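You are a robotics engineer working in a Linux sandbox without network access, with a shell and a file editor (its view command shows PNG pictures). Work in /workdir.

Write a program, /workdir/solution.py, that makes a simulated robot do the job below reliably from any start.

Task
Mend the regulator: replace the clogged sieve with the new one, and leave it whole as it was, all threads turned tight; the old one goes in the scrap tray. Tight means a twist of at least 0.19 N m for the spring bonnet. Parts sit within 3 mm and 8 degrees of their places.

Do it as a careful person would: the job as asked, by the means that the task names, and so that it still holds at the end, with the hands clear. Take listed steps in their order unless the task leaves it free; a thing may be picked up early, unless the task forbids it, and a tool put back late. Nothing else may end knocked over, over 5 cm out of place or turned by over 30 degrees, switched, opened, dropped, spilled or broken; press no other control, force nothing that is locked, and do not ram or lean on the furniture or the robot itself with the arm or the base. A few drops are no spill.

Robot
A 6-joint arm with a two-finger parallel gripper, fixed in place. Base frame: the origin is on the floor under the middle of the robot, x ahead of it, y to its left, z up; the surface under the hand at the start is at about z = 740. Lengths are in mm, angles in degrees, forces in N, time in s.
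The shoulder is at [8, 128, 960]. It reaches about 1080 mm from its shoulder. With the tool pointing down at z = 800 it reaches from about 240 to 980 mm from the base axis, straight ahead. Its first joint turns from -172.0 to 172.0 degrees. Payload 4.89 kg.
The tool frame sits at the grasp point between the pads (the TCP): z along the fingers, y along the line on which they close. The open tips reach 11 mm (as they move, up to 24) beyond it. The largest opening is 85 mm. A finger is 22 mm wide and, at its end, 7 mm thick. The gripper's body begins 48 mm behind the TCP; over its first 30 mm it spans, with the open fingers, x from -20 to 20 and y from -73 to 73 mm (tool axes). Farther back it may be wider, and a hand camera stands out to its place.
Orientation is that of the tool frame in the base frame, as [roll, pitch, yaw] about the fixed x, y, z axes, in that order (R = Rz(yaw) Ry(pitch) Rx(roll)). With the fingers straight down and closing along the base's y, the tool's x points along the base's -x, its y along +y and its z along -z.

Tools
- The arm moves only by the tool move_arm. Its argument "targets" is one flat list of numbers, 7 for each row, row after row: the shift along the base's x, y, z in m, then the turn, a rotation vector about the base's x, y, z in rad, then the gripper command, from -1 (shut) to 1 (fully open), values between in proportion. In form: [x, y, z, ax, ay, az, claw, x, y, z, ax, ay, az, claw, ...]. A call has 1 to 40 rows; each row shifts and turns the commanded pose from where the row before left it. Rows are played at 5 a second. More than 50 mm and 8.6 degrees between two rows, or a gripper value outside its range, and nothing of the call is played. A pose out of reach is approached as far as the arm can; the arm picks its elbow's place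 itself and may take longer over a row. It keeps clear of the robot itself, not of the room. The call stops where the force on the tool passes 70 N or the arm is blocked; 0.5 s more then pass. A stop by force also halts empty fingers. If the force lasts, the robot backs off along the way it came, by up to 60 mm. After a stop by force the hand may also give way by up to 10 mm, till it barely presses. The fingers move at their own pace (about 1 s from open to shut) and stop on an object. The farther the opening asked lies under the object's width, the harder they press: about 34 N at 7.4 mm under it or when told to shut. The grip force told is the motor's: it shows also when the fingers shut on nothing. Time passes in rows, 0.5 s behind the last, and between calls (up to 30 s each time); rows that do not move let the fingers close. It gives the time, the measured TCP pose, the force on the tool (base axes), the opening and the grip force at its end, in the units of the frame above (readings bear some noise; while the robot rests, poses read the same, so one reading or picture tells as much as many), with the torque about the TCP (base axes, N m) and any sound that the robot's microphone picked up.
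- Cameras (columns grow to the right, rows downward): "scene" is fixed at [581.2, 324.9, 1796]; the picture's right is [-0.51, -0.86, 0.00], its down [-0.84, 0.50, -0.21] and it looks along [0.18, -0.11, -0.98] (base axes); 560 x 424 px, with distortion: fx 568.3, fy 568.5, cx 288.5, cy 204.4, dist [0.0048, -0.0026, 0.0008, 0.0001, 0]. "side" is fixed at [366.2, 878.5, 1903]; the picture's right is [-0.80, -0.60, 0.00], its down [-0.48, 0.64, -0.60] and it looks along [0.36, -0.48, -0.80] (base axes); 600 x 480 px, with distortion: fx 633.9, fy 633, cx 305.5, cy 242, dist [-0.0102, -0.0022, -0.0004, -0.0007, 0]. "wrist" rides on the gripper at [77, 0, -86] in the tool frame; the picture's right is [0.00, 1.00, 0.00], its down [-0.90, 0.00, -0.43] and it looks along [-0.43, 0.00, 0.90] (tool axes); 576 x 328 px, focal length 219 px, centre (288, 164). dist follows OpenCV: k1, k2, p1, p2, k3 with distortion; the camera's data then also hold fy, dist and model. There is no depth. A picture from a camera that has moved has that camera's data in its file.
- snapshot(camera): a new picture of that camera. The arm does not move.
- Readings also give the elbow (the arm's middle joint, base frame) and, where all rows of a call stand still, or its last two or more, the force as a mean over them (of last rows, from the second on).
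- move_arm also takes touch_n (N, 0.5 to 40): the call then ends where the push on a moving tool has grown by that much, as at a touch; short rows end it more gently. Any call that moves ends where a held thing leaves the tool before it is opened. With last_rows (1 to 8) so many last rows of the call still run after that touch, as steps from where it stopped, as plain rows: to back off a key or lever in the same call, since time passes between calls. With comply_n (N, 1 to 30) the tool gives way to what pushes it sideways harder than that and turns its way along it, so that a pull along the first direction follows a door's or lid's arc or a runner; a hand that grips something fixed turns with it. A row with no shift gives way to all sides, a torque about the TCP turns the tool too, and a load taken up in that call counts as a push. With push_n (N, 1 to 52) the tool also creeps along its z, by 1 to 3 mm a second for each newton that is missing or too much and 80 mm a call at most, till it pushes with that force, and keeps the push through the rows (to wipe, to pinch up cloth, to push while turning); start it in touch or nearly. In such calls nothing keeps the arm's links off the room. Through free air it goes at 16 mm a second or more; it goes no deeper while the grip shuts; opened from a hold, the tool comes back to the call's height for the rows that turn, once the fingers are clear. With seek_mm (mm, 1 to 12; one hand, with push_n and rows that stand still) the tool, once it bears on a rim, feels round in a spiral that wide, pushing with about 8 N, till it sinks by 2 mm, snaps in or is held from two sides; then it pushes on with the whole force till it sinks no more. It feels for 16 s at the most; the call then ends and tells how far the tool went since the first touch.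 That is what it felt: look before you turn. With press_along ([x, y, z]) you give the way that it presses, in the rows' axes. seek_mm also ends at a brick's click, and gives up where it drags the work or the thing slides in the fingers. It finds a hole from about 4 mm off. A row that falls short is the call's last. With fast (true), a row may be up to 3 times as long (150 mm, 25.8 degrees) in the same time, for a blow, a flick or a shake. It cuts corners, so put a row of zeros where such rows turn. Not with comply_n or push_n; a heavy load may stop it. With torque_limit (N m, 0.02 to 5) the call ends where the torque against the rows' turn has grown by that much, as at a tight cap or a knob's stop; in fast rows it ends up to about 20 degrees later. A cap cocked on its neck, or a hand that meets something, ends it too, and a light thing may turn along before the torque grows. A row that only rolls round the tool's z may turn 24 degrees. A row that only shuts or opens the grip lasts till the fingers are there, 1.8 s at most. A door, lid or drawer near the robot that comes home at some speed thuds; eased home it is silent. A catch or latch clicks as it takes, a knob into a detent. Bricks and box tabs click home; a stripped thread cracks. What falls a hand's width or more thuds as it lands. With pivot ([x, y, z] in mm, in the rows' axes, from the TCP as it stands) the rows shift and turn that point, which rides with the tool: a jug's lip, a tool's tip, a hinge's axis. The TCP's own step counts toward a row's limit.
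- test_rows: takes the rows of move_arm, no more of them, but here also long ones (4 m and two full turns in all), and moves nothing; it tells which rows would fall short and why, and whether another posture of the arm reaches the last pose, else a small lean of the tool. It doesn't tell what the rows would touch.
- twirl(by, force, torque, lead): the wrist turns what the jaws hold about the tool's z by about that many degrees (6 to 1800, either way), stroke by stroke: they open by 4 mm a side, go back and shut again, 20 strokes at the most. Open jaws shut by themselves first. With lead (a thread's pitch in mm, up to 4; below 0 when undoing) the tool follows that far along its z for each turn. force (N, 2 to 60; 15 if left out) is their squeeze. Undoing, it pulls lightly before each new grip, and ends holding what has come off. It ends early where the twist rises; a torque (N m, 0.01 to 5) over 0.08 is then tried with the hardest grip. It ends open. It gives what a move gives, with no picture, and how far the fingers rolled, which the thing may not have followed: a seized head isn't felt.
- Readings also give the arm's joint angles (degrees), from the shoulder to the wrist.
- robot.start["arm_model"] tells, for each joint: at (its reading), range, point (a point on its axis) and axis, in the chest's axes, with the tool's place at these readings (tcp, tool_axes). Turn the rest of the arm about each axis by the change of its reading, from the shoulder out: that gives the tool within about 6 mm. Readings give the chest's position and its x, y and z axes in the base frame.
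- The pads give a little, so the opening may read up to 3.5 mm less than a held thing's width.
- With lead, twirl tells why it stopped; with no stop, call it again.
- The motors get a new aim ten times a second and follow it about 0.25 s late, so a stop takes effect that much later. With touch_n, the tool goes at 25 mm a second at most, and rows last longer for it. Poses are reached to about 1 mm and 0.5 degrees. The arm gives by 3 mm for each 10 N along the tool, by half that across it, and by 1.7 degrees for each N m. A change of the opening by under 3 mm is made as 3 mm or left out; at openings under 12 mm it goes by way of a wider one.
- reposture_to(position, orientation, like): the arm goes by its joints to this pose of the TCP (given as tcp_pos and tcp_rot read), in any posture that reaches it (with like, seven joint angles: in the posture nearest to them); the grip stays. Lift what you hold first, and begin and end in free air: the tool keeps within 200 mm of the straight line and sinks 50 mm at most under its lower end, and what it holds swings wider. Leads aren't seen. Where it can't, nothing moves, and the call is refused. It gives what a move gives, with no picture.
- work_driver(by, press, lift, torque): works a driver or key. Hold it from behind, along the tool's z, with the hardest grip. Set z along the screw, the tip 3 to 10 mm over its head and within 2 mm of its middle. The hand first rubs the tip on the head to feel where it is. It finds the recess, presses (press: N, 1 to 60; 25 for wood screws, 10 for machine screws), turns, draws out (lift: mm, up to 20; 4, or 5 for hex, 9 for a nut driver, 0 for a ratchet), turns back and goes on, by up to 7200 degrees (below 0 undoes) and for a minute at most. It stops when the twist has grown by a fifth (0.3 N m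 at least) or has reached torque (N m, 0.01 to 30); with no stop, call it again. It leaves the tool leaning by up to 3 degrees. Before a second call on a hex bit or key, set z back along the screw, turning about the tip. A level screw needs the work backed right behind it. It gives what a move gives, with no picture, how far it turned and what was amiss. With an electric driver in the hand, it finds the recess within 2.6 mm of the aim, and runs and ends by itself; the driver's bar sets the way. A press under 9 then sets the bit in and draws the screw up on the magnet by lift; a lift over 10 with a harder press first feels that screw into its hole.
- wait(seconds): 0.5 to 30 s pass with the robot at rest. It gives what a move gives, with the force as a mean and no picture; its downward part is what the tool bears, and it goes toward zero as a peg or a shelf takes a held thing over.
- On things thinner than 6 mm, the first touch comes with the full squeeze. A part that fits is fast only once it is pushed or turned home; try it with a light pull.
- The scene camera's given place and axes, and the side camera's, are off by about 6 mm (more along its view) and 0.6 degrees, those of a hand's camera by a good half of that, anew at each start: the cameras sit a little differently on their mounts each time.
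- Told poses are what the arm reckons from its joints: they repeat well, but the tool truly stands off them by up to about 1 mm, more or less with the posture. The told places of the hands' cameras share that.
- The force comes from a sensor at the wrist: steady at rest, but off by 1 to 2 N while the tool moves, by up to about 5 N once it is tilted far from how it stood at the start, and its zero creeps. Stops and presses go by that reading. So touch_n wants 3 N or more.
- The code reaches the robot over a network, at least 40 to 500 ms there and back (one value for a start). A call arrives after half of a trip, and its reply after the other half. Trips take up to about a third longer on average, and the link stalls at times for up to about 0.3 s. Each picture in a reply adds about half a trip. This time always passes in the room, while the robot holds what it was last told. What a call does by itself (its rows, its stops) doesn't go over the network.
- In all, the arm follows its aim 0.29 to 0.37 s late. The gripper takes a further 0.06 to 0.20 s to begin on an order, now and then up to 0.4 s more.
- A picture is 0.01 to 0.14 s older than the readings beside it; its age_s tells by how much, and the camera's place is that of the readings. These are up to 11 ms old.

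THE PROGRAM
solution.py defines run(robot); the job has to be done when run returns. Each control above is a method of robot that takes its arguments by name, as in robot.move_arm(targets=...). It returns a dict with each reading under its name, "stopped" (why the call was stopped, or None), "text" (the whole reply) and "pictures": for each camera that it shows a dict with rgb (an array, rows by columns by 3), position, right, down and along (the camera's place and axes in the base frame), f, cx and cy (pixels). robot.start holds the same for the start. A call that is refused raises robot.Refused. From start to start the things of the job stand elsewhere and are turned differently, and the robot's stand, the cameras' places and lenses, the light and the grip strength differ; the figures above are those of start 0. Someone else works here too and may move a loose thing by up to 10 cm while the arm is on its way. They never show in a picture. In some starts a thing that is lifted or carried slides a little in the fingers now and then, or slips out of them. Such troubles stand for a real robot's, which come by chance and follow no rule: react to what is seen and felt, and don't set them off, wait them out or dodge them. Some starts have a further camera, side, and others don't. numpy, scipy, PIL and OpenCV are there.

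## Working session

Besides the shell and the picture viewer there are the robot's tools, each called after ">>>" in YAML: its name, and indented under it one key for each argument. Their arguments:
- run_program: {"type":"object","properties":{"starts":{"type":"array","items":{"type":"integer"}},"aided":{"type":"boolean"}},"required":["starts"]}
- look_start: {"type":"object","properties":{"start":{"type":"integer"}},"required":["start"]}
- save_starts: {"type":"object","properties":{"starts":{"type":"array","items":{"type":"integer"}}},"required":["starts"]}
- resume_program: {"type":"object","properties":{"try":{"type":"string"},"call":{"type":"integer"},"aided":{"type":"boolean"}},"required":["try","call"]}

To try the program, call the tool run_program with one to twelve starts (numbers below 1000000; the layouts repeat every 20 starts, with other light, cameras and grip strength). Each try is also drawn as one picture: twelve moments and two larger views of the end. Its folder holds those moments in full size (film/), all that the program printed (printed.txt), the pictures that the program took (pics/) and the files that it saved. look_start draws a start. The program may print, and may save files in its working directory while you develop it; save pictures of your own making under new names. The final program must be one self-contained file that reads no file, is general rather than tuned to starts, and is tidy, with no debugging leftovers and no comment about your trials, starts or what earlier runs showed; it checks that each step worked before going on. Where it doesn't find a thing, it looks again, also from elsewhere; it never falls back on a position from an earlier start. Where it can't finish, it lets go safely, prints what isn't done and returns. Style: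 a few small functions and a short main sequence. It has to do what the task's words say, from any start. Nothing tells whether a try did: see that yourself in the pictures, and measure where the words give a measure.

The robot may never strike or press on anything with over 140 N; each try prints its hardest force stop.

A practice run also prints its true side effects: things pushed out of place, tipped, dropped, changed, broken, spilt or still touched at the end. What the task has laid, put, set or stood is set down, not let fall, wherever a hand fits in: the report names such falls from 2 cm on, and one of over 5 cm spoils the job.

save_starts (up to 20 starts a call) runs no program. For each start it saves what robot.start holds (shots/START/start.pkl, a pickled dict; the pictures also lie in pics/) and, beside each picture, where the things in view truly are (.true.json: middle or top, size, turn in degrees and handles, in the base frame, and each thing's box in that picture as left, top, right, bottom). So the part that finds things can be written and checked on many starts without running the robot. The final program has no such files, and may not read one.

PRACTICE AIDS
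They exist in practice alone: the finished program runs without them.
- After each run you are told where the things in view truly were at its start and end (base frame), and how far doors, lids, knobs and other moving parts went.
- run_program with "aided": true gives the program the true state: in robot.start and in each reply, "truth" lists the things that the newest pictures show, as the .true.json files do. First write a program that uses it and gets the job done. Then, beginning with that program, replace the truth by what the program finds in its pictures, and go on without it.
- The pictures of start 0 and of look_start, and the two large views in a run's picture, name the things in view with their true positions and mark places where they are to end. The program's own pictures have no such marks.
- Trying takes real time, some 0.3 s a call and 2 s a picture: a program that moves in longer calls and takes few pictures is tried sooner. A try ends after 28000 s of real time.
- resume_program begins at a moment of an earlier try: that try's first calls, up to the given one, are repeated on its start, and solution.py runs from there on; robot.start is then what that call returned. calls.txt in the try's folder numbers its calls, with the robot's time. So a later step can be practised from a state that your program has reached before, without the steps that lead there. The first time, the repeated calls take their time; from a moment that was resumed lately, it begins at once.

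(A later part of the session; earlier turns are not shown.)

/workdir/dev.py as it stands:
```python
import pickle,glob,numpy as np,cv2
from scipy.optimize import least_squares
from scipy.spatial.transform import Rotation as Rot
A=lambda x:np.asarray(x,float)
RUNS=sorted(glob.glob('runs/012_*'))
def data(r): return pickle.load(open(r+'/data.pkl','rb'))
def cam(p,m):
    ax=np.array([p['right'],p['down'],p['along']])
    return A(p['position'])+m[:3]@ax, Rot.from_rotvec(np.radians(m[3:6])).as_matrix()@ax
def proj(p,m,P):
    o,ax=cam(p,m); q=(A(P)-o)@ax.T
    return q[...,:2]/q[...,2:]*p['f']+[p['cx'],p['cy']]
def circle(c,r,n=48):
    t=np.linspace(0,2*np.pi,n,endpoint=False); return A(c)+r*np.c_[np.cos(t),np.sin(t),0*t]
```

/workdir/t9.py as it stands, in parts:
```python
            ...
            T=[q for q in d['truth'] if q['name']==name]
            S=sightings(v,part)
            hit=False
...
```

```bash
cd /workdir && grep -v '  mv' runs/014_start41/log.txt | sed -n '19,200p' | cut -c1-200; grep -v '  mv' runs/014_start42/log.txt | tail -14 | cut -c1-200; grep -A12 'torque_limit.*stop' runs/014_start42/log.txt | cut -c1-170; sed -i 's/S=sightings(v,part)/S=sightings(v,part,.45)/' t9.py;  python3 t9.py > o.txt; tail -1 o.txt; grep POSE o.txt | awk '{for(i=1;i<=NF;i++) if($i=="ang" && $(i+1)<36) print}' | cut -c1-150
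```

```text
 169.3 #95 reach_for valve <regulator [729.3 440.8 800.1] t0 h0> 0 0 -> None L 0.78 shift [-0.8 -0.1]
 186.9 #100 lower valve [581.8 324.  792.6] 0 0.00 bench -> None high 4.0 off [-0.1 -0.3]
 193.2 #104 confirm valve <bench [582. 324. 740.] t0 h0> 960.00 -> <bench [582. 324. 740.] t0 h0> L 0.74 pic 25 ERR [-1.  1.  0.] tilt 0
 199.9 #109 seated clogged sieve -> <regulator [729.1 440.8 791.8] t0 h0> L 0.98 pic 27 ERR [-0.9  0.8 -0.2] tilt 0
 206.6 #114 find_tray -> <tray [699.9 160.1 744. ] t0 h0> 
 217.7 #118 reach_for clogged sieve <regulator [729.1 440.8 791.8] t0 h0> 0 0 -> None L 0.99 shift [0.4 0.1]
 235.5 #123 lower clogged sieve [699.9 160.1 802.8] 0 0.00 tray -> None high 1.5 off [ 0.2 -0.2]
 241.8 #127 confirm clogged sieve <tray [699.9 160.1 744. ] t0 h0> 960.00 -> None 
 248.7 #132 seated clogged sieve -> None 
 256.2 #137 confirm clogged sieve <tray [701.5 160.8 744. ] t0 h0> 1100.00 0.70 -> <tray [698.  160.2 744. ] t0 h0> L 0.71 pic 35 ERR [-3.   0.2  0. ] tilt 0
 259.8 #140 confirm clogged sieve <tray [698.  160.2 744. ] t0 h0> 960.00 -> None 
 270.7 #147 confirm clogged sieve <tray [679.4 153.1 761.5] t90 h36> 1100.00 0.70 -> <tray [700.  163.2 744. ] t0 h0> L 0.67 pic 39 ERR [-1.   3.2  0. ] tilt 0
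 274.3 #150 confirm clogged sieve <tray [700.  163.2 744. ] t0 h0> 960.00 -> <tray [696.8 161.  744. ] t0 h0> L 0.68 pic 40 ERR [-4.2  1.   0. ] tilt 0
 274.3 #150 search clogged sieve [699.9 160.1 744. ] -> <tray [696.8 161.  744. ] t0 h0> L 0.68 pic 40 ERR [-4.2  1.   0. ] tilt 0
 279.0 #152 confirm new sieve <bench [738.2 725.8 740. ] t0 h0> 960.00 -> <bench [738.  725.5 740. ] t0 h0> L 0.93 pic 41 ERR [1.  1.5 0. ] tilt 0
 283.6 #155 free_spot True -> <bench [598. 560. 740.] t0 h0> 
 297.2 #159 reach_for new sieve <bench [738.  725.5 740. ] t0 h0> 44.51 30 -> None L 0.64 shift [-1.1 -0.7]
 316.1 #164 lower new sieve [598.9 559.1 791. ] -45 30.00 bench -> None high 0.3 off [0.7 0.2]
 323.7 #168 confirm new sieve <bench [598. 560. 740.] t0 h0> 960.00 -> <bench [596.8 562.2 740. ] t0 h0> L 0.99 pic 44 ERR [-1.2  0.2  0. ] tilt 0
 334.0 #171 reach_for new sieve <bench [596.8 562.2 740. ] t0 h0> 0 0 -> None L 0.96 shift [ 0.9 -0.2]
 352.3 #177 lower new sieve [729.5 440.8 842.1] 0 0.00 regulator -> None high 5.9 off [-0.  -0.4]
 362.9 #184 seated new sieve -> <regulator [729.2 440.6 793. ] t0 h0> L 0.98 pic 47 ERR [-0.8  0.6  1. ] tilt 0
 366.8 #187 confirm valve <bench [582. 324. 740.] t0 h0> 960.00 -> <bench [582.2 324.2 740. ] t0 h0> L 0.75 pic 48 ERR [-0.8  1.2  0. ] tilt 0
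 376.9 #190 reach_for valve <bench [582.2 324.2 740. ] t0 h0> 0 0 -> None L 0.72 shift [-0.2 -0.3]
 392.7 #195 lower valve [729.8 440.8 849.7] 0 0.00 regulator -> None high 0.1 off [0.8 0.1]
 403.1 #202 seated valve -> <regulator [729.5 441.3 800. ] t0 h0> L 0.85 pic 51 ERR [-0.5  0.3  0. ] tilt 0
 406.0 #205 confirm bonnet <bench [589.5 441.  740. ] t0 h0> 960.00 -> <bench [589.  441.5 740. ] t0 h0> L 0.94 pic 52 ERR [-2.   0.5  0. ] tilt 0
 415.0 #208 reach_for bonnet <bench [589.  441.5 740. ] t0 h0> 0 0 -> None L 0.99 shift [-0.2  0. ]
 431.1 #213 lower bonnet [729.4 440.8 886. ] 0 0.00 regulator -> None high 6.4 off [-0.8 -0.8]
 440.0 #219 seated bonnet -> <regulator [728.5 440.3 819. ] t0 h0> L 0.98 pic 55 ERR [-1.5  0.3  0. ] tilt 0
 445.4 #222 reach_for bonnet <regulator [728.5 440.3 819. ] t0 h0> 0 0 -> None L 0.98 shift [-0.8  0.5]
 456.3 #227 stroke -1 -> True 
 468.6 #232 stroke -1 -> True 
 480.9 #237 stroke -1 -> True 
 492.8 #242 stroke -1 -> False 
 510.3 #252 snug -> 0.52 
 522.4 #258 seated bonnet -> <regulator [728.6 440.3 813. ] t0 h0> L 0.98 pic 58 ERR [-1.4  0.3  0. ] tilt 0
 525.5 #260 confirm clogged sieve <tray [696.8 161.  744. ] t0 h0> 960.00 -> None 
 532.3 #265 seated clogged sieve -> None 
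 539.8 #270 confirm clogged sieve <tray [702. 160. 744.] t0 h0> 1100.00 0.70 -> <tray [700.  160.5 744. ] t0 h0> L 0.80 pic 63 ERR [-1.   0.5  0. ] tilt 0
 543.2 #273 confirm clogged sieve <tray [700.  160.5 744. ] t0 h0> 960.00 -> None 
 554.0 #280 confirm clogged sieve <tray [679.6 152.  761.5] t90 h40> 1100.00 0.70 -> <tray [699.  162.8 744. ] t0 h0> L 0.78 pic 67 ERR [-2.   2.8  0. ] tilt 0
 557.5 #283 confirm clogged sieve <tray [699.  162.8 744. ] t0 h0> 960.00 -> None 
 566.2 #288 confirm clogged sieve <tray [708.2 158.2 744. ] t0 h0> 1100.00 0.70 -> <tray [698.5 159.5 744. ] t0 h0> L 0.84 pic 70 ERR [-2.5 -0.5  0. ] tilt 0
 569.6 #291 confirm clogged sieve <tray [698.5 159.5 744. ] t0 h0> 960.00 -> None 
 578.5 #296 confirm clogged sieve <tray [705.8 166.  744. ] t0 h0> 1100.00 0.70 -> <tray [697.5 160.  744. ] t0 h0> L 0.95 pic 73 ERR [-3.5  0.   0. ] tilt 0
 582.1 #299 confirm clogged sieve <tray [697.5 160.  744. ] t0 h0> 960.00 -> None 
 599.3 #306 confirm clogged sieve <tray [708.  169.8 744. ] t0 h0> 1100.00 0.70 -> <tray [698.  160.5 744. ] t0 h0> L 0.71 pic 77 ERR [-3.   0.5  0. ] tilt 0
 602.8 #309 confirm clogged sieve <tray [698.  160.5 744. ] t0 h0> 960.00 -> None 
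 606.4 #312 confirm clogged sieve <tray [718.  179.8 744. ] t0 h0> 1100.00 0.70 -> None 
 616.1 #316 confirm clogged sieve <tray [709.2 146.  744. ] t0 h0> 1100.00 0.70 -> None 
 625.5 #320 confirm clogged sieve <tray [701.8 172.  744. ] t0 h0> 1100.00 0.70 -> <tray [702.  160.5 744. ] t0 h0> L 0.82 pic 83 ERR [1.  0.5 0. ] tilt 0
 629.1 #323 confirm clogged sieve <tray [702.  160.5 744. ] t0 h0> 960.00 -> <tray [697.2 159.  744. ] t0 h0> L 0.77 pic 84 ERR [-3.8 -1.   0. ] tilt 0
 629.1 #323 search clogged sieve [696.8 161.  744. ] -> <tray [697.2 159.  744. ] t0 h0> L 0.77 pic 84 ERR [-3.8 -1.   0. ] tilt 0
PRINT The regulator is mended.
cpu 18.086666208999997
 343.8 #165 confirm bonnet <bench [538.5 392.5 740. ] t0 h0> 960.00 -> <bench [538.5 392.5 740. ] t0 h0> L 0.93 pic 40 ERR [-1.5  0.5  0. ] tilt 0
 353.2 #168 reach_for bonnet <bench [538.5 392.5 740. ] t0 h0> 0 0 -> None L 0.98 shift [-0.6  0.1]
 370.2 #173 lower bonnet [679.6 390.3 886.6] 0 0.00 regulator -> None high 6.3 off [-0.4 -0.3]
 379.5 #179 seated bonnet -> <regulator [679.1 390.4 817.2] t0 h0> L 0.98 pic 43 ERR [-0.9  0.4 -1.8] tilt 0
 385.5 #182 reach_for bonnet <regulator [679.1 390.4 817.2] t0 h0> 0 0 -> None L 0.98 shift [ 0.6 -0.2]
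 397.1 #187 stroke -1 -> True 
 409.6 #192 stroke -1 -> True 
 422.1 #197 stroke -1 -> True 
 434.4 #202 stroke -1 -> False 
 447.6 #209 snug -> 0.43 
 460.3 #215 seated bonnet -> <regulator [678.7 390.  812.8] t0 h0> L 0.98 pic 46 ERR [-1.3 -0.  -0.2] tilt 0
 463.6 #217 confirm clogged sieve <tray [647.5 112.2 744. ] t0 h0> 960.00 -> <tray [645.8 108.  744. ] t0 h0> L 0.65 pic 47 ERR [-3.2 -1.   0. ] tilt 0
PRINT The regulator is mended.
cpu 6.009900615
      mv 434.4 NO [680.0, 388.7, 884.4] d [0. 0. 0.] y-83 l-0.1 w 36.0 g 39.9 F [0.7, -0.7, -0.3] T -0.15 j7 104.1 {'torque_limit': 0.3} stopped in row 15: the torque gre
 434.4 #202 stroke -1 -> False 
      mv 436.3 ok [679.9, 388.7, 884.4] d [-0.1  0.   0. ] y-86 l-0.1 w 36.0 g 39.4 F [2.6, -1.6, -0.1] T 0.18 j7 103.1  
      mv 438.1 ok [679.9, 388.7, 884.4] d [-0.1  0.   0. ] y-90 l-0.1 w 36.0 g 40.5 F [2.8, -1.6, 0.0] T 0.22 j7 106.5  
      mv 440.0 ok [679.8, 388.7, 884.4] d [-0.2  0.   0. ] y-93 l-0.1 w 36.0 g 40.1 F [2.6, -2.1, -0.4] T 0.27 j7 109.9  
      mv 441.9 ok [679.8, 388.8, 884.4] d [-0.2  0.1  0. ] y-97 l-0.1 w 36.0 g 39.7 F [-1.9, -3.0, 0.4] T 0.32 j7 113.4  
      mv 443.7 ok [679.8, 388.8, 884.4] d [-0.2  0.1  0. ] y-100 l-0.1 w 36.0 g 40.0 F [-1.7, -3.3, 0.2] T 0.35 j7 116.8  
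      mv 445.6 ok [679.7, 388.8, 884.4] d [-0.3  0.1  0. ] y-104 l-0.1 w 36.0 g 39.8 F [-1.8, -3.1, 0.6] T 0.35 j7 120.2  
      mv 447.6 ok [679.8, 389.5, 884.3] d [-0.2  0.8 -0.1] y-107 l-0.1 w 35.6 g 39.4 F [0.7, 0.2, -0.5] T 0.43 j7 123.6  
 447.6 #209 snug -> 0.43 
      mv 449.3 ok [679.8, 389.6, 884.3] d [-0.2  0.9 -0.1] y-107 l-0.1 w 54.9 g 0.0 F [0.1, 0.3, -0.1] T 0.0 j7 124.8  
      mv 451.5 ok [680.0, 389.6, 959.8] d [ 0.   0.9 -0.2] y-107 l-0.1 w 54.9 g 0.0 F [0.3, 0.3, -0.3] T -0.01 j7 124.8  
      mv 458.1 ok [680.0, 391.7, 962.2] d [0.7 1.4 0.2] y70 l0.0 w 85.2 g 0.0 F [0.2, 0.4, 0.0] T 0.0 j7 -52.5  
[(('clogged sieve', 'false', False), 16), (('clogged sieve', 'false', True), 10), (('clogged sieve', 'hit', True), 70), (('clogged sieve', 'miss'), 6), (('clogged sieve', 'wrongpose'), 63), (('new sieve', 'false', False), 18), (('new sieve', 'false', True), 76), (('new sieve', 'hit', False), 90), (('new sieve', 'hit', True), 45), (('new sieve', 'wrongpose'), 8), (('spring bonnet', 'hit', False), 44), (('spring bonnet', 'hit', True), 19), (('spring bonnet', 'miss'), 18), (('spring bonnet', 'wrongpose'), 1), (('valve cartridge', 'false', False), 2), (('valve cartridge', 'hit', False), 70), (('valve cartridge', 'miss'), 7), (('valve cartridge', 'wrongpose'), 1)] 0.29035245339469157
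POSE 20 32 survey clogged sieve 0 [639. 148. 762.] 0.0 L 0.77 G 0.85 own 0.15 ang 22 [634.0, 151.0, 758.0] 90
POSE 20 33 survey clogged sieve 0 [640. 156. 762.] 0.0 L 0.81 G 0.93 own 0.01 ang 26 [634.0, 151.0, 758.0] 90
POSE 20 36 survey clogged sieve 0 [628. 156. 762.] 0.0 L 0.76 G 0.66 own 0.28 ang 28 [634.0, 151.0, 758.0] 90
POSE 21 32 survey clogged sieve 0 [620. 297. 762.] 0.0 L 0.81 G 0.7 own 0.31 ang 25 [621.0, 291.0, 758.0] 90
POSE 22 29 above spring bonnet clogged sieve 0 [486. 200. 762.] 0.0 L 0.81 G 0.73 own 0.37 ang 19 [488.0, 206.0, 758.0] 90
POSE 22 37 survey clogged sieve 0 [488. 210. 762.] 0.0 L 0.86 G 0.53 own 0.39 ang 31 [488.0, 206.0, 758.0] 90
POSE 22 38 survey clogged sieve 0 [490. 200. 762.] 0.0 L 0.77 G 0.75 own 0.31 ang 14 [488.0, 206.0, 758.0] 90
POSE 22 40 near spring bonnet clogged sieve 0 [488. 199. 762.] 0.0 L 0.8 G 0.72 own 0.35 ang 17 [488.0, 206.0, 758.0] 90
POSE 22 41 near valve cartridge clogged sieve 0 [488. 207. 762.] 0.0 L 0.81 G 0.49 own 0.62 ang 18 [488.0, 206.0, 758.0] 90
POSE 22 42 near slip ring clogged sieve 1 [488. 205. 762.] 0.0 L 0.81 G 0.47 own 0.63 ang 17 [488.0, 206.0, 758.0] 90
POSE 22 43 near valve spring clogged sieve 0 [490. 211. 762.] 0.0 L 0.81 G 0.69 own 0.37 ang 17 [488.0, 206.0, 758.0] 90
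POSE 22 45 near clogged sieve clogged sieve 0 [484. 201. 762.] 0.0 L 0.8 G 0.52 own 0.55 ang 8 [488.0, 206.0, 758.0] 90
POSE 23 37 survey clogged sieve 0 [754. 152. 762.] 0.0 L 0.73 G 0.87 own 0.14 ang 35 [757.0, 144.0, 758.0] 90
POSE 25 34 survey clogged sieve 0 [678. 246. 762.] 0.0 L 0.78 G 0.83 own 0.21 ang 26 [677.0, 240.0, 758.0] 90
POSE 25 41 near valve cartridge clogged sieve 1 [671. 240. 762.] 0.0 L 0.72 G 0.9 own 0.11 ang 30 [677.0, 240.0, 758.0] 90
POSE 25 41 near valve cartridge clogged sieve 2 [671. 240. 762.] 0.0 L 0.72 G 0.9 own 0.11 ang 30 [677.0, 240.0, 758.0] 90
POSE 25 42 near slip ring clogged sieve 0 [672. 240. 762.] 0.0 L 0.75 G 0.89 own 0.12 ang 30 [677.0, 240.0, 758.0] 90
POSE 25 42 near slip ring clogged sieve 1 [672. 240. 762.] 0.0 L 0.75 G 0.89 own 0.12 ang 30 [677.0, 240.0, 758.0] 90
POSE 25 43 near valve spring clogged sieve 1 [671. 240. 762.] 0.0 L 0.71 G 0.9 own 0.11 ang 30 [677.0, 240.0, 758.0] 90
POSE 25 44 near spring plate clogged sieve 0 [670. 240. 762.] 0.0 L 0.75 G 0.88 own 0.13 ang 29 [677.0, 240.0, 758.0] 90
POSE 25 44 near spring plate clogged sieve 1 [670. 240. 762.] 0.0 L 0.75 G 0.88 own 0.13 ang 29 [677.0, 240.0, 758.0] 90
POSE 26 37 survey clogged sieve 0 [506. 218. 762.] 0.0 L 0.7 G 0.53 own 0.26 ang 18 [505.0, 201.0, 758.0] 90
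POSE 26 38 survey clogged sieve 0 [503. 198. 762.] 0.0 L 0.71 G 0.58 own 0.3 ang 29 [505.0, 201.0, 758.0] 90
POSE 26 41 near valve cartridge clogged sieve 0 [511. 216. 758.] 90 L 0.76 G 0.48 own 0.25 ang 8 [505.0, 201.0, 758.0] 90
POSE 26 41 near valve cartridge clogged sieve 1 [510. 218. 762.] 0.0 L 0.76 G 0.45 own 0.37 ang 7 [505.0, 201.0, 758.0] 90
POSE 26 43 near valve spring clogged sieve 0 [512. 220. 758.] 90 L 0.69 G 0.52 own 0.23 ang 17 [505.0, 201.0, 758.0] 90
POSE 28 37 survey clogged sieve 0 [573. 224. 762.] 0.0 L 0.83 G 0.66 own 0.32 ang 21 [574.0, 221.0, 758.0] 90
POSE 31 41 survey clogged sieve 1 [580. 269. 762.] 0.0 L 0.71 G 0.8 own 0.22 ang 32 [582.0, 275.0, 758.0] 90
POSE 31 47 near spring plate clogged sieve 0 [573. 276. 762.] 0.0 L 0.84 G 0.5 own 0.39 ang 18 [582.0, 275.0, 758.0] 90
POSE 34 29 above spring bonnet clogged sieve 0 [580. 236. 762.] 0.0 L 0.81 G 0.99 own 0.02 ang 32 [585.0, 235.0, 758.0] 90
POSE 34 31 above spring bonnet clogged sieve 0 [580. 238. 762.] 0.0 L 0.82 G 0.96 own 0.05 ang 33 [585.0, 235.0, 758.0] 90
POSE 34 33 above spring bonnet clogged sieve 0 [581. 238. 762.] 0.0 L 0.83 G 0.93 own 0.07 ang 34 [585.0, 235.0, 758.0] 90
POSE 34 36 survey clogged sieve 0 [584. 242. 762.] 0.0 L 0.78 G 0.74 own 0.3 ang 26 [585.0, 235.0, 758.0] 90
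POSE 34 39 survey clogged sieve 0 [582. 240. 762.] 0.0 L 0.77 G 0.79 own 0.2 ang 34 [585.0, 235.0, 758.0] 90
POSE 34 39 survey clogged sieve 1 [582. 240. 762.] 0.0 L 0.77 G 0.79 own 0.2 ang 34 [585.0, 235.0, 758.0] 90
POSE 34 42 near spring bonnet clogged sieve 0 [581. 236. 762.] 0.0 L 0.84 G 0.72 own 0.15 ang 35 [585.0, 235.0, 758.0] 90
POSE 34 43 near valve cartridge clogged sieve 1 [580. 240. 762.] 0.0 L 0.81 G 0.66 own 0.34 ang 21 [585.0, 235.0, 758.0] 90
POSE 34 45 near valve spring clogged sieve 0 [580. 240. 762.] 0.0 L 0.81 G 0.69 own 0.27 ang 30 [585.0, 235.0, 758.0] 90
POSE 34 46 near spring plate clogged sieve 1 [578. 239. 762.] 0.0 L 0.8 G 0.67 own 0.33 ang 22 [585.0, 235.0, 758.0] 90
```

View /workdir/runs/014_start41/film.png

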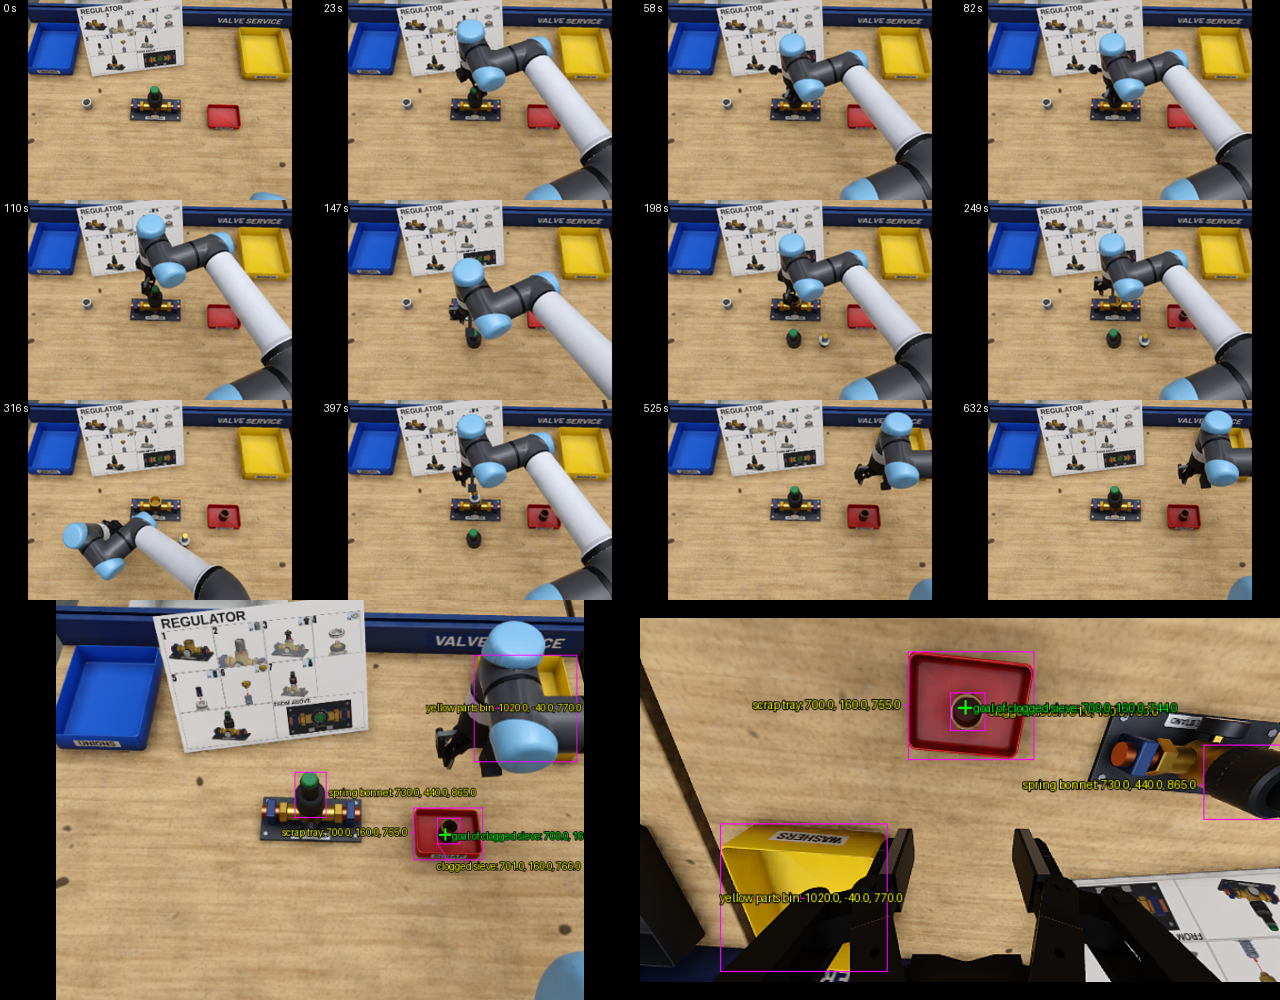

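```bash
cd /workdir && sed -n 1,330p core.py
```

```text
"""Mends the regulator: the clogged sieve goes to the scrap tray, the new one goes in.

Everything is found with the hand camera, by drawing a part's known shape over the picture.
Lengths are in mm and angles in degrees, in the base frame.
"""
from contextlib import suppress
from dataclasses import dataclass

import cv2
import numpy as np
from scipy.optimize import least_squares
from scipy.spatial.transform import Rotation

TABLE = 740.0
TRAY_FLOOR = TABLE + 4
RIM = TABLE + 85            # top of the regulator's open body
CRUISE = TABLE + 220        # the empty hand clears the whole regulator
HIGH = TABLE + 360          # ... and everything else on the bench
REACH = 900                 # with the fingers straight down, at CRUISE
LEAN = 30                   # of the hand, for a part that lies or stands beyond REACH
LANE = 135                  # heading in which a leaning hand needs room when it sets down
PITCH, THREAD, STROKE = 2.0, 1080, 280
TIGHT, TIGHT_AIM = 0.28, 0.42   # N m, well over the 0.19 asked
TRIES = 7
UP = np.array([0.0, 0.0, 1.0])
ZOOM, CELL = 2, 4
STATIONS = [(r * np.cos(a), r * np.sin(a)) for a in np.radians([25, 50, 0, -25]) for r in (760, 520)]
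GRID = np.mgrid[250:1150:CELL, -500:1100:CELL].transpose(1, 2, 0).astype(float)

# Bounds on the logarithms of green, red / green and blue / green, relative to the bench's wood.
COLOURS = {
    "wood": ((-0.75, -0.09, -0.2), (0.4, 0.11, 0.11)),
    "green": ((-9, -9, -9), (9, -0.35, 0.25)),
    "blue": ((-9, -9, 0.5), (9, -0.25, 9)),
    "red": ((-9, 0.52, -0.15), (9, 9, 0.6)),
    "brass": ((-9, -0.1, -9), (9, 0.5, -0.35)),
    "pale": ((-1.2, -0.27, 0.14), (9, 0.04, 0.5)),
    "dark": ((-9, -0.3, -0.35), (-0.7, 0.5, 0.55)),
    "shade": ((-9, -0.3, -0.7), (-0.45, 0.5, 0.55)),
    "brown": ((-2.6, 0.09, -0.7), (0, 0.9, 0.2)),
}


class Trouble(Exception):
    """A step did not go as it should."""


@dataclass(frozen=True)
class Part:
    name: str
    shape: tuple            # coaxial cylinders: radius, from and to (above the foot), colour
    mark: tuple             # what gives it away from afar: colour, height above the foot
    width: float            # where the fingers take it
    grip: float             # TCP above the foot
    seat: float             # the foot's height in the regulator
    carry: float            # TCP height at which it clears the other parts
    lying: tuple = None     # when toppled: tilt, the mark's height over the bench, where to take it
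    reversible: bool = False


def sieve(name, colour, grip):
    shape = ((17.3, 1, 45, colour), (13.5, 1, 1, "shade"), (13.5, 45, 45, "shade"))
    return Part(name, shape, (colour, 30), 35, grip, TABLE + 52, TABLE + 190, (90, 17.5, 23), True)


BONNET = Part("bonnet", ((27, 2, 43, "dark"), (17, 43, 93, "dark"), (15.2, 93, 101, "green")),
              ("green", 99), 35, 73, TABLE + 73, TABLE + 250, (104, 15.5, 68))
# The cartridge is handled with the slip ring, the spring and the spring plate riding on it.
VALVE = Part("valve", ((13, 6, 37, "dark"), (20.5, 37, 45, "dark"), (20.25, 45, 53, "pale"),
                       (13, 53, 53, "dark"), (9, 53, 90, "blue"), (12, 90, 97, "brass")),
             ("pale", 53), 41, 51, TABLE + 60, TABLE + 190)
OLD_SIEVE = sieve("clogged sieve", "brown", 57)
NEW_SIEVE = sieve("new sieve", "pale", 51)
KNOB = ((15.4, 95), (15.4, 101.5), (13.5, 104))     # its outline: radius, height on the bonnet


@dataclass
class Pose:
    foot: np.ndarray
    place: str = "bench"    # or "tray" or "regulator"
    tilt: float = 0.0
    heading: float = 0.0

    @property
    def axis(self):
        return towards(self.heading, self.tilt)

    def shifted(self, x=0.0, y=0.0, z=0.0):
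        return Pose(self.foot + [x, y, z], self.place, self.tilt, self.heading)


def towards(heading, tilt=90):
    heading, tilt = np.radians([heading, tilt])
    return np.array([np.sin(tilt) * np.cos(heading), np.sin(tilt) * np.sin(heading), np.cos(tilt)])


def bearing(point):
    return np.degrees(np.arctan2(point[1], point[0]))


def apart(a, b):
    return np.hypot(a[0] - b[0], a[1] - b[1])


def attitude(yaw, lean):
    """Fingers down; at yaw 0 the camera is on the robot's side, and a positive lean lowers it."""
    return Rotation.from_euler("ZY", [yaw, 180 - lean], degrees=True)


# ---------------------------------------------------------------- seeing

class View:
    """A picture of the hand camera, sorted into colours."""

    def __init__(self, picture, wood, mount):
        self.picture = picture
        self.remount(mount)
        rgb = cv2.GaussianBlur(picture["rgb"].astype(np.float32), (0, 0), 0.6)
        self.rgb = cv2.resize(rgb, None, fx=ZOOM, fy=ZOOM) / np.float32(wood)
        red, green, blue = cv2.split(np.log((self.rgb + 0.04) / 1.04))
        tone = cv2.merge([green, red - green, blue - green])
        self.masks = {name: cv2.inRange(tone, *bounds) > 0 for name, bounds in COLOURS.items()}
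        self.masks["ground"] = self.masks["wood"] | self.masks["red"]

    def remount(self, mount):
        """Corrects the camera's told place by a shift and a turn in its own axes."""
        axes = np.array([self.picture[key] for key in ("right", "down", "along")])
        self.origin = self.picture["position"] + mount[:3] @ axes
        self.axes = Rotation.from_rotvec(mount[3:], degrees=True).as_matrix() @ axes
        return self

    def project(self, points):
        local = (points - self.origin) @ self.axes.T
        pixels = local[..., :2] / np.maximum(local[..., 2:], 10) * self.picture["f"]
        return (pixels + [self.picture["cx"], self.picture["cy"]] + 0.5) * ZOOM - 0.5

    def outline(self, pose, rings):
        """The convex outline of rings (radius, height) round a pose's axis."""
        across = towards(pose.heading + 90)
        angles = np.linspace(0, 2 * np.pi, 32, endpoint=False)[:, None]
        circle = np.cos(angles) * across + np.sin(angles) * np.cross(pose.axis, across)
        pixels = self.project(np.vstack([pose.foot + r * circle + h * pose.axis for r, h in rings]))
        return cv2.convexHull(pixels.astype(np.float32))[:, 0]

    def plan(self, colour, height, blur):
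        """The share of that colour round each cell of GRID, taken to lie at that height."""
        pixels = self.project(np.insert(GRID, 2, height, axis=-1)).astype(np.float32)
        cells = cv2.remap(self.masks[colour].astype(np.float32), pixels, None, cv2.INTER_LINEAR)
        return cv2.GaussianBlur(cells, (0, 0), blur / CELL)

    def draw(self, part, pose):
        """A window of the picture, and the pixels in it that each of the part's colours would fill."""
        hidden = RIM - max(pose.foot[2], part.seat) if pose.place == "regulator" and part is not BONNET else 0
        eye = (self.origin - pose.foot) @ pose.axis
        pieces = [(r, max(low, hidden), high, colour) for r, low, high, colour in part.shape if high >= hidden]
        pieces.sort(key=lambda p: (-abs(np.clip(eye, p[1], p[2]) - eye), -p[0]))
        outlines = [self.outline(pose, ((r, low), (r, high))) for r, low, high, _ in pieces]
        size = np.array(self.rgb.shape[1::-1])
        first = np.clip(np.vstack(outlines).min(0).astype(int) - 10, 0, size - 1)
        last = np.clip(np.vstack(outlines).max(0).astype(int) + 11, first + 1, size)
        drawn, names = np.zeros((last - first)[::-1], np.uint8), list(COLOURS)
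        for outline, piece in zip(outlines, pieces):
            cv2.fillConvexPoly(drawn, ((outline - first) * 16).astype(np.int32), names.index(piece[3]), shift=4)
        return np.s_[first[1]:last[1], first[0]:last[0]], {p[3]: drawn == names.index(p[3]) for p in pieces}

    def agreement(self, part, pose):
        """For each of the part's colours: the pixels that show it, and the pixels that should."""
        window, areas = self.draw(part, pose)
        return np.array([(np.count_nonzero(area & self.masks[colour][window]), np.count_nonzero(area))
                         for colour, area in areas.items()])

    def score(self, part, pose):
        return self.agreement(part, pose).sum(0) @ [2, -1]

    def likeness(self, part, pose):
        """The share of the drawn part that the picture bears out; 0 if a main colour is missing."""
        shown, due = self.agreement(part, pose).T
        whole = due.sum() > 300 and np.all((shown > 0.35 * due) | (due < 0.15 * due.sum()))
        return shown.sum() / due.sum() if whole else 0

    def surround(self, part, pose, colour):
        """The share of that colour in a band round the drawn part."""
        window, areas = self.draw(part, pose)
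        away = cv2.distanceTransform(np.uint8(~np.any(list(areas.values()), axis=0)), cv2.DIST_L2, 3)
        band = self.masks[colour][window][(away > 3) & (away < 10)]
        return band.sum() / max(band.size, 1)


def climb(rate, start, steps):
    """The values near start that rate best, by ever smaller steps."""
    best, top = np.array(start, float), rate(start)
    for scale in 0.5 ** np.arange(6):
        for _ in range(10):
            tries = [best + sign * scale * step for step in np.diag(steps) for sign in (-1, 1)]
            rates = [rate(values) for values in tries]
            if max(rates) <= top:
                break
            best, top = tries[np.argmax(rates)], max(rates)
    return best


def refine(views, part, pose, steps=(3, 3)):
    """Shifts a pose, in as many axes as there are steps, to where the views put the part."""
    rate = lambda shift: sum(view.score(part, pose.shifted(*shift)) for view in views)
    return pose.shifted(*climb(rate, np.zeros(len(steps)), steps))


def toppled(view, part, spot):
    """The lying pose that best explains a mark seen at spot."""
    tilt, height, _ = part.lying
    pose = lambda v: Pose([v[0], v[1], TABLE + height] - part.mark[1] * towards(v[2], tilt), "bench", tilt, v[2])
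    rate = lambda values: view.score(part, pose(values))
    return pose(climb(rate, max(([*spot, heading] for heading in range(0, 360, 20)), key=rate), (4, 4, 10)))


def marks(view, part, level):
    """The likeliest spots of the part's mark, for a foot at that level."""
    colour, height = part.mark
    spots = view.plan(colour, level + height, 12) * view.plan("ground", level + height, 35) ** 3
    cells = np.argwhere((spots == cv2.dilate(spots, np.ones((9, 9)))) & (spots > 0.01))
    return [GRID[tuple(cell)] for cell in sorted(cells, key=lambda cell: -spots[tuple(cell)])[:8]]


def sightings(view, part, clear):
    """Where the view shows the part standing or lying with that share of bare ground round it, best first."""
    found = []
    for spot in marks(view, part, TABLE):
        poses = [refine([view], part, Pose(np.r_[spot, TABLE]), (8, 8))]
        if part.lying:
            ray = np.r_[spot, TABLE + part.mark[1]] - view.origin
            poses.append(toppled(view, part, (view.origin + ray * (TABLE + part.lying[1] - view.origin[2]) / ray[2])[:2]))
        pose = max(poses, key=lambda p: view.score(part, p) * (0.75 if p.tilt else 1))
        likeness, ground = view.likeness(part, pose), view.surround(part, pose, "ground")
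        if likeness > 0.65 and ground > clear:
            if view.surround(part, pose, "red") > ground / 2:
                pose = Pose(pose.foot + (TRAY_FLOOR - TABLE) * UP, "tray", pose.tilt, pose.heading)
            found.append((likeness * ground, pose))
    return [pose for _, pose in sorted(found, key=lambda f: -f[0])]


def knob_pixel(view, pose):
    """The middle of the green patch nearest to the bonnet's knob."""
    _, _, stats, middles = cv2.connectedComponentsWithStats(np.uint8(view.rgb @ [-0.75, 1, -0.25] > 0.12))
    patches = middles[1:][stats[1:, cv2.CC_STAT_AREA] > 500]
    if not len(patches):
        raise Trouble("the knob is not to be seen")
    return min(patches, key=lambda pixel: apart(pixel, view.outline(pose, KNOB).mean(0)))


def calibrate(views, pose):
    """The camera's mounting error and the regulator's axis that make all views of the knob agree."""
    seen = [knob_pixel(view, pose) for view in views]

    def misfit(values):
        knob = Pose(np.r_[values[6:], BONNET.seat])
        drawn = [cv2.moments(view.remount(values[:6]).outline(knob, KNOB)) for view in views]
        pixels = np.array([(m["m10"] / m["m00"], m["m01"] / m["m00"]) for m in drawn]) - seen
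        return np.r_[pixels.ravel() / 0.6, values[:3] / 3, values[3:6] / 0.35]

    slopes = lambda values: np.array([misfit(values + d) - misfit(values - d) for d in np.eye(8) / 20]).T * 10
    fit = least_squares(misfit, np.r_[np.zeros(6), pose.foot[:2]], slopes, loss="soft_l1", f_scale=2)
    if np.median(np.abs(fit.fun)) > 2:
        raise Trouble("the views of the knob disagree")
    return fit.x[:6], fit.x[6:]


def crowding(view, blur):
    """A function that tells how far the bench is covered round given points."""
    covered = 1 - view.plan("wood", TABLE, blur)

    def at(points):
        cells = np.clip(((points[..., :2] - GRID[0, 0]) / CELL).astype(int), 0, np.subtract(covered.shape, 1))
        return covered[cells[..., 0], cells[..., 1]]
    return at


def grip_attitude(view, part, pose):
    """The yaw and lean at which the hand has most room round a part."""
    if pose.place == "regulator":
        return 0, 0
    if pose.tilt:
        ends = (0, 180) if part.reversible else (0,)
        lean, best, yaws = LEAN, 0, [(pose.heading + end + 330) % 360 - 150 for end in ends]
    elif apart(pose.foot, (0, 0)) > REACH:
        lean, best = LEAN, bearing(pose.foot)
        yaws = best + np.arange(-30, 21, 10)
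    else:
        lean, best, yaws = 0, 0, np.arange(-75, 76, 15)
    crowd, middle = crowding(view, 8), pose.foot + part.mark[1] * pose.axis
    hand = [(0, 45, 0), (0, -45, 0), (0, 65, 0), (0, -65, 0)] + [(77, 0, -86)] * bool(lean)
    return min(yaws, key=lambda yaw: crowd(middle + attitude(yaw, lean).apply(hand)).sum() + abs(yaw - best) / 300), lean


# ---------------------------------------------------------------- moving

class Hand:
    """Keeps the commanded pose and turns goals into rows."""

    def __init__(self, robot):
        self.robot, self.reading, self.opening = robot, robot.start, 85.0
        self.take_stock()

    def take_stock(self):
        self.position = np.array(self.reading["tcp_pos"], float)
        self.attitude = Rotation.from_euler("xyz", self.reading["tcp_rot"], degrees=True)
        _, across, along = self.attitude.as_matrix().T
        joints = self.reading["joint angles"]
        rough = joints[0] - joints[-1]
        self.yaw = rough + (bearing(across) + 90 - rough) % 360 - 180
        self.lean = np.degrees(np.arctan2(along @ towards(self.yaw), -along[2]))

    def move(self, position=None, yaw=None, lean=None, opening=None, step=30, rest=0, **guards):
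        """Goes in a straight line, and tells whether it got there without a stop."""
        start = np.r_[self.position, self.yaw, self.lean]
        goal = np.r_[start[:3] if position is None else position,
                     start[3] if yaw is None else yaw, start[4] if lean is None else lean]
        self.opening = opening or self.opening
        claw, way = self.opening / 42.5 - 1, goal - start
        rolling = start[4] == goal[4] == 0 and np.linalg.norm(way[:3]) < 2
        count = np.ceil(max(np.linalg.norm(way[:3]) / step, np.linalg.norm(way[3:]) / (20 if rolling else 7.5)))
        rows = []
        for point in np.linspace(start, goal, int(count) + 1):
            turned = attitude(*point[3:])
            rows.append([*(point[:3] - self.position) / 1000, *(turned * self.attitude.inv()).as_rotvec(), claw])
            self.position, self.attitude, (self.yaw, self.lean) = point[:3], turned, point[3:]
        rows += [[0] * 6 + [claw]] * rest
        for first in range(0, len(rows), 40):
            self.reading = self.robot.move_arm(targets=np.ravel(rows[first:first + 40]).tolist(), **guards)
            if self.reading["stopped"]:
                break
```

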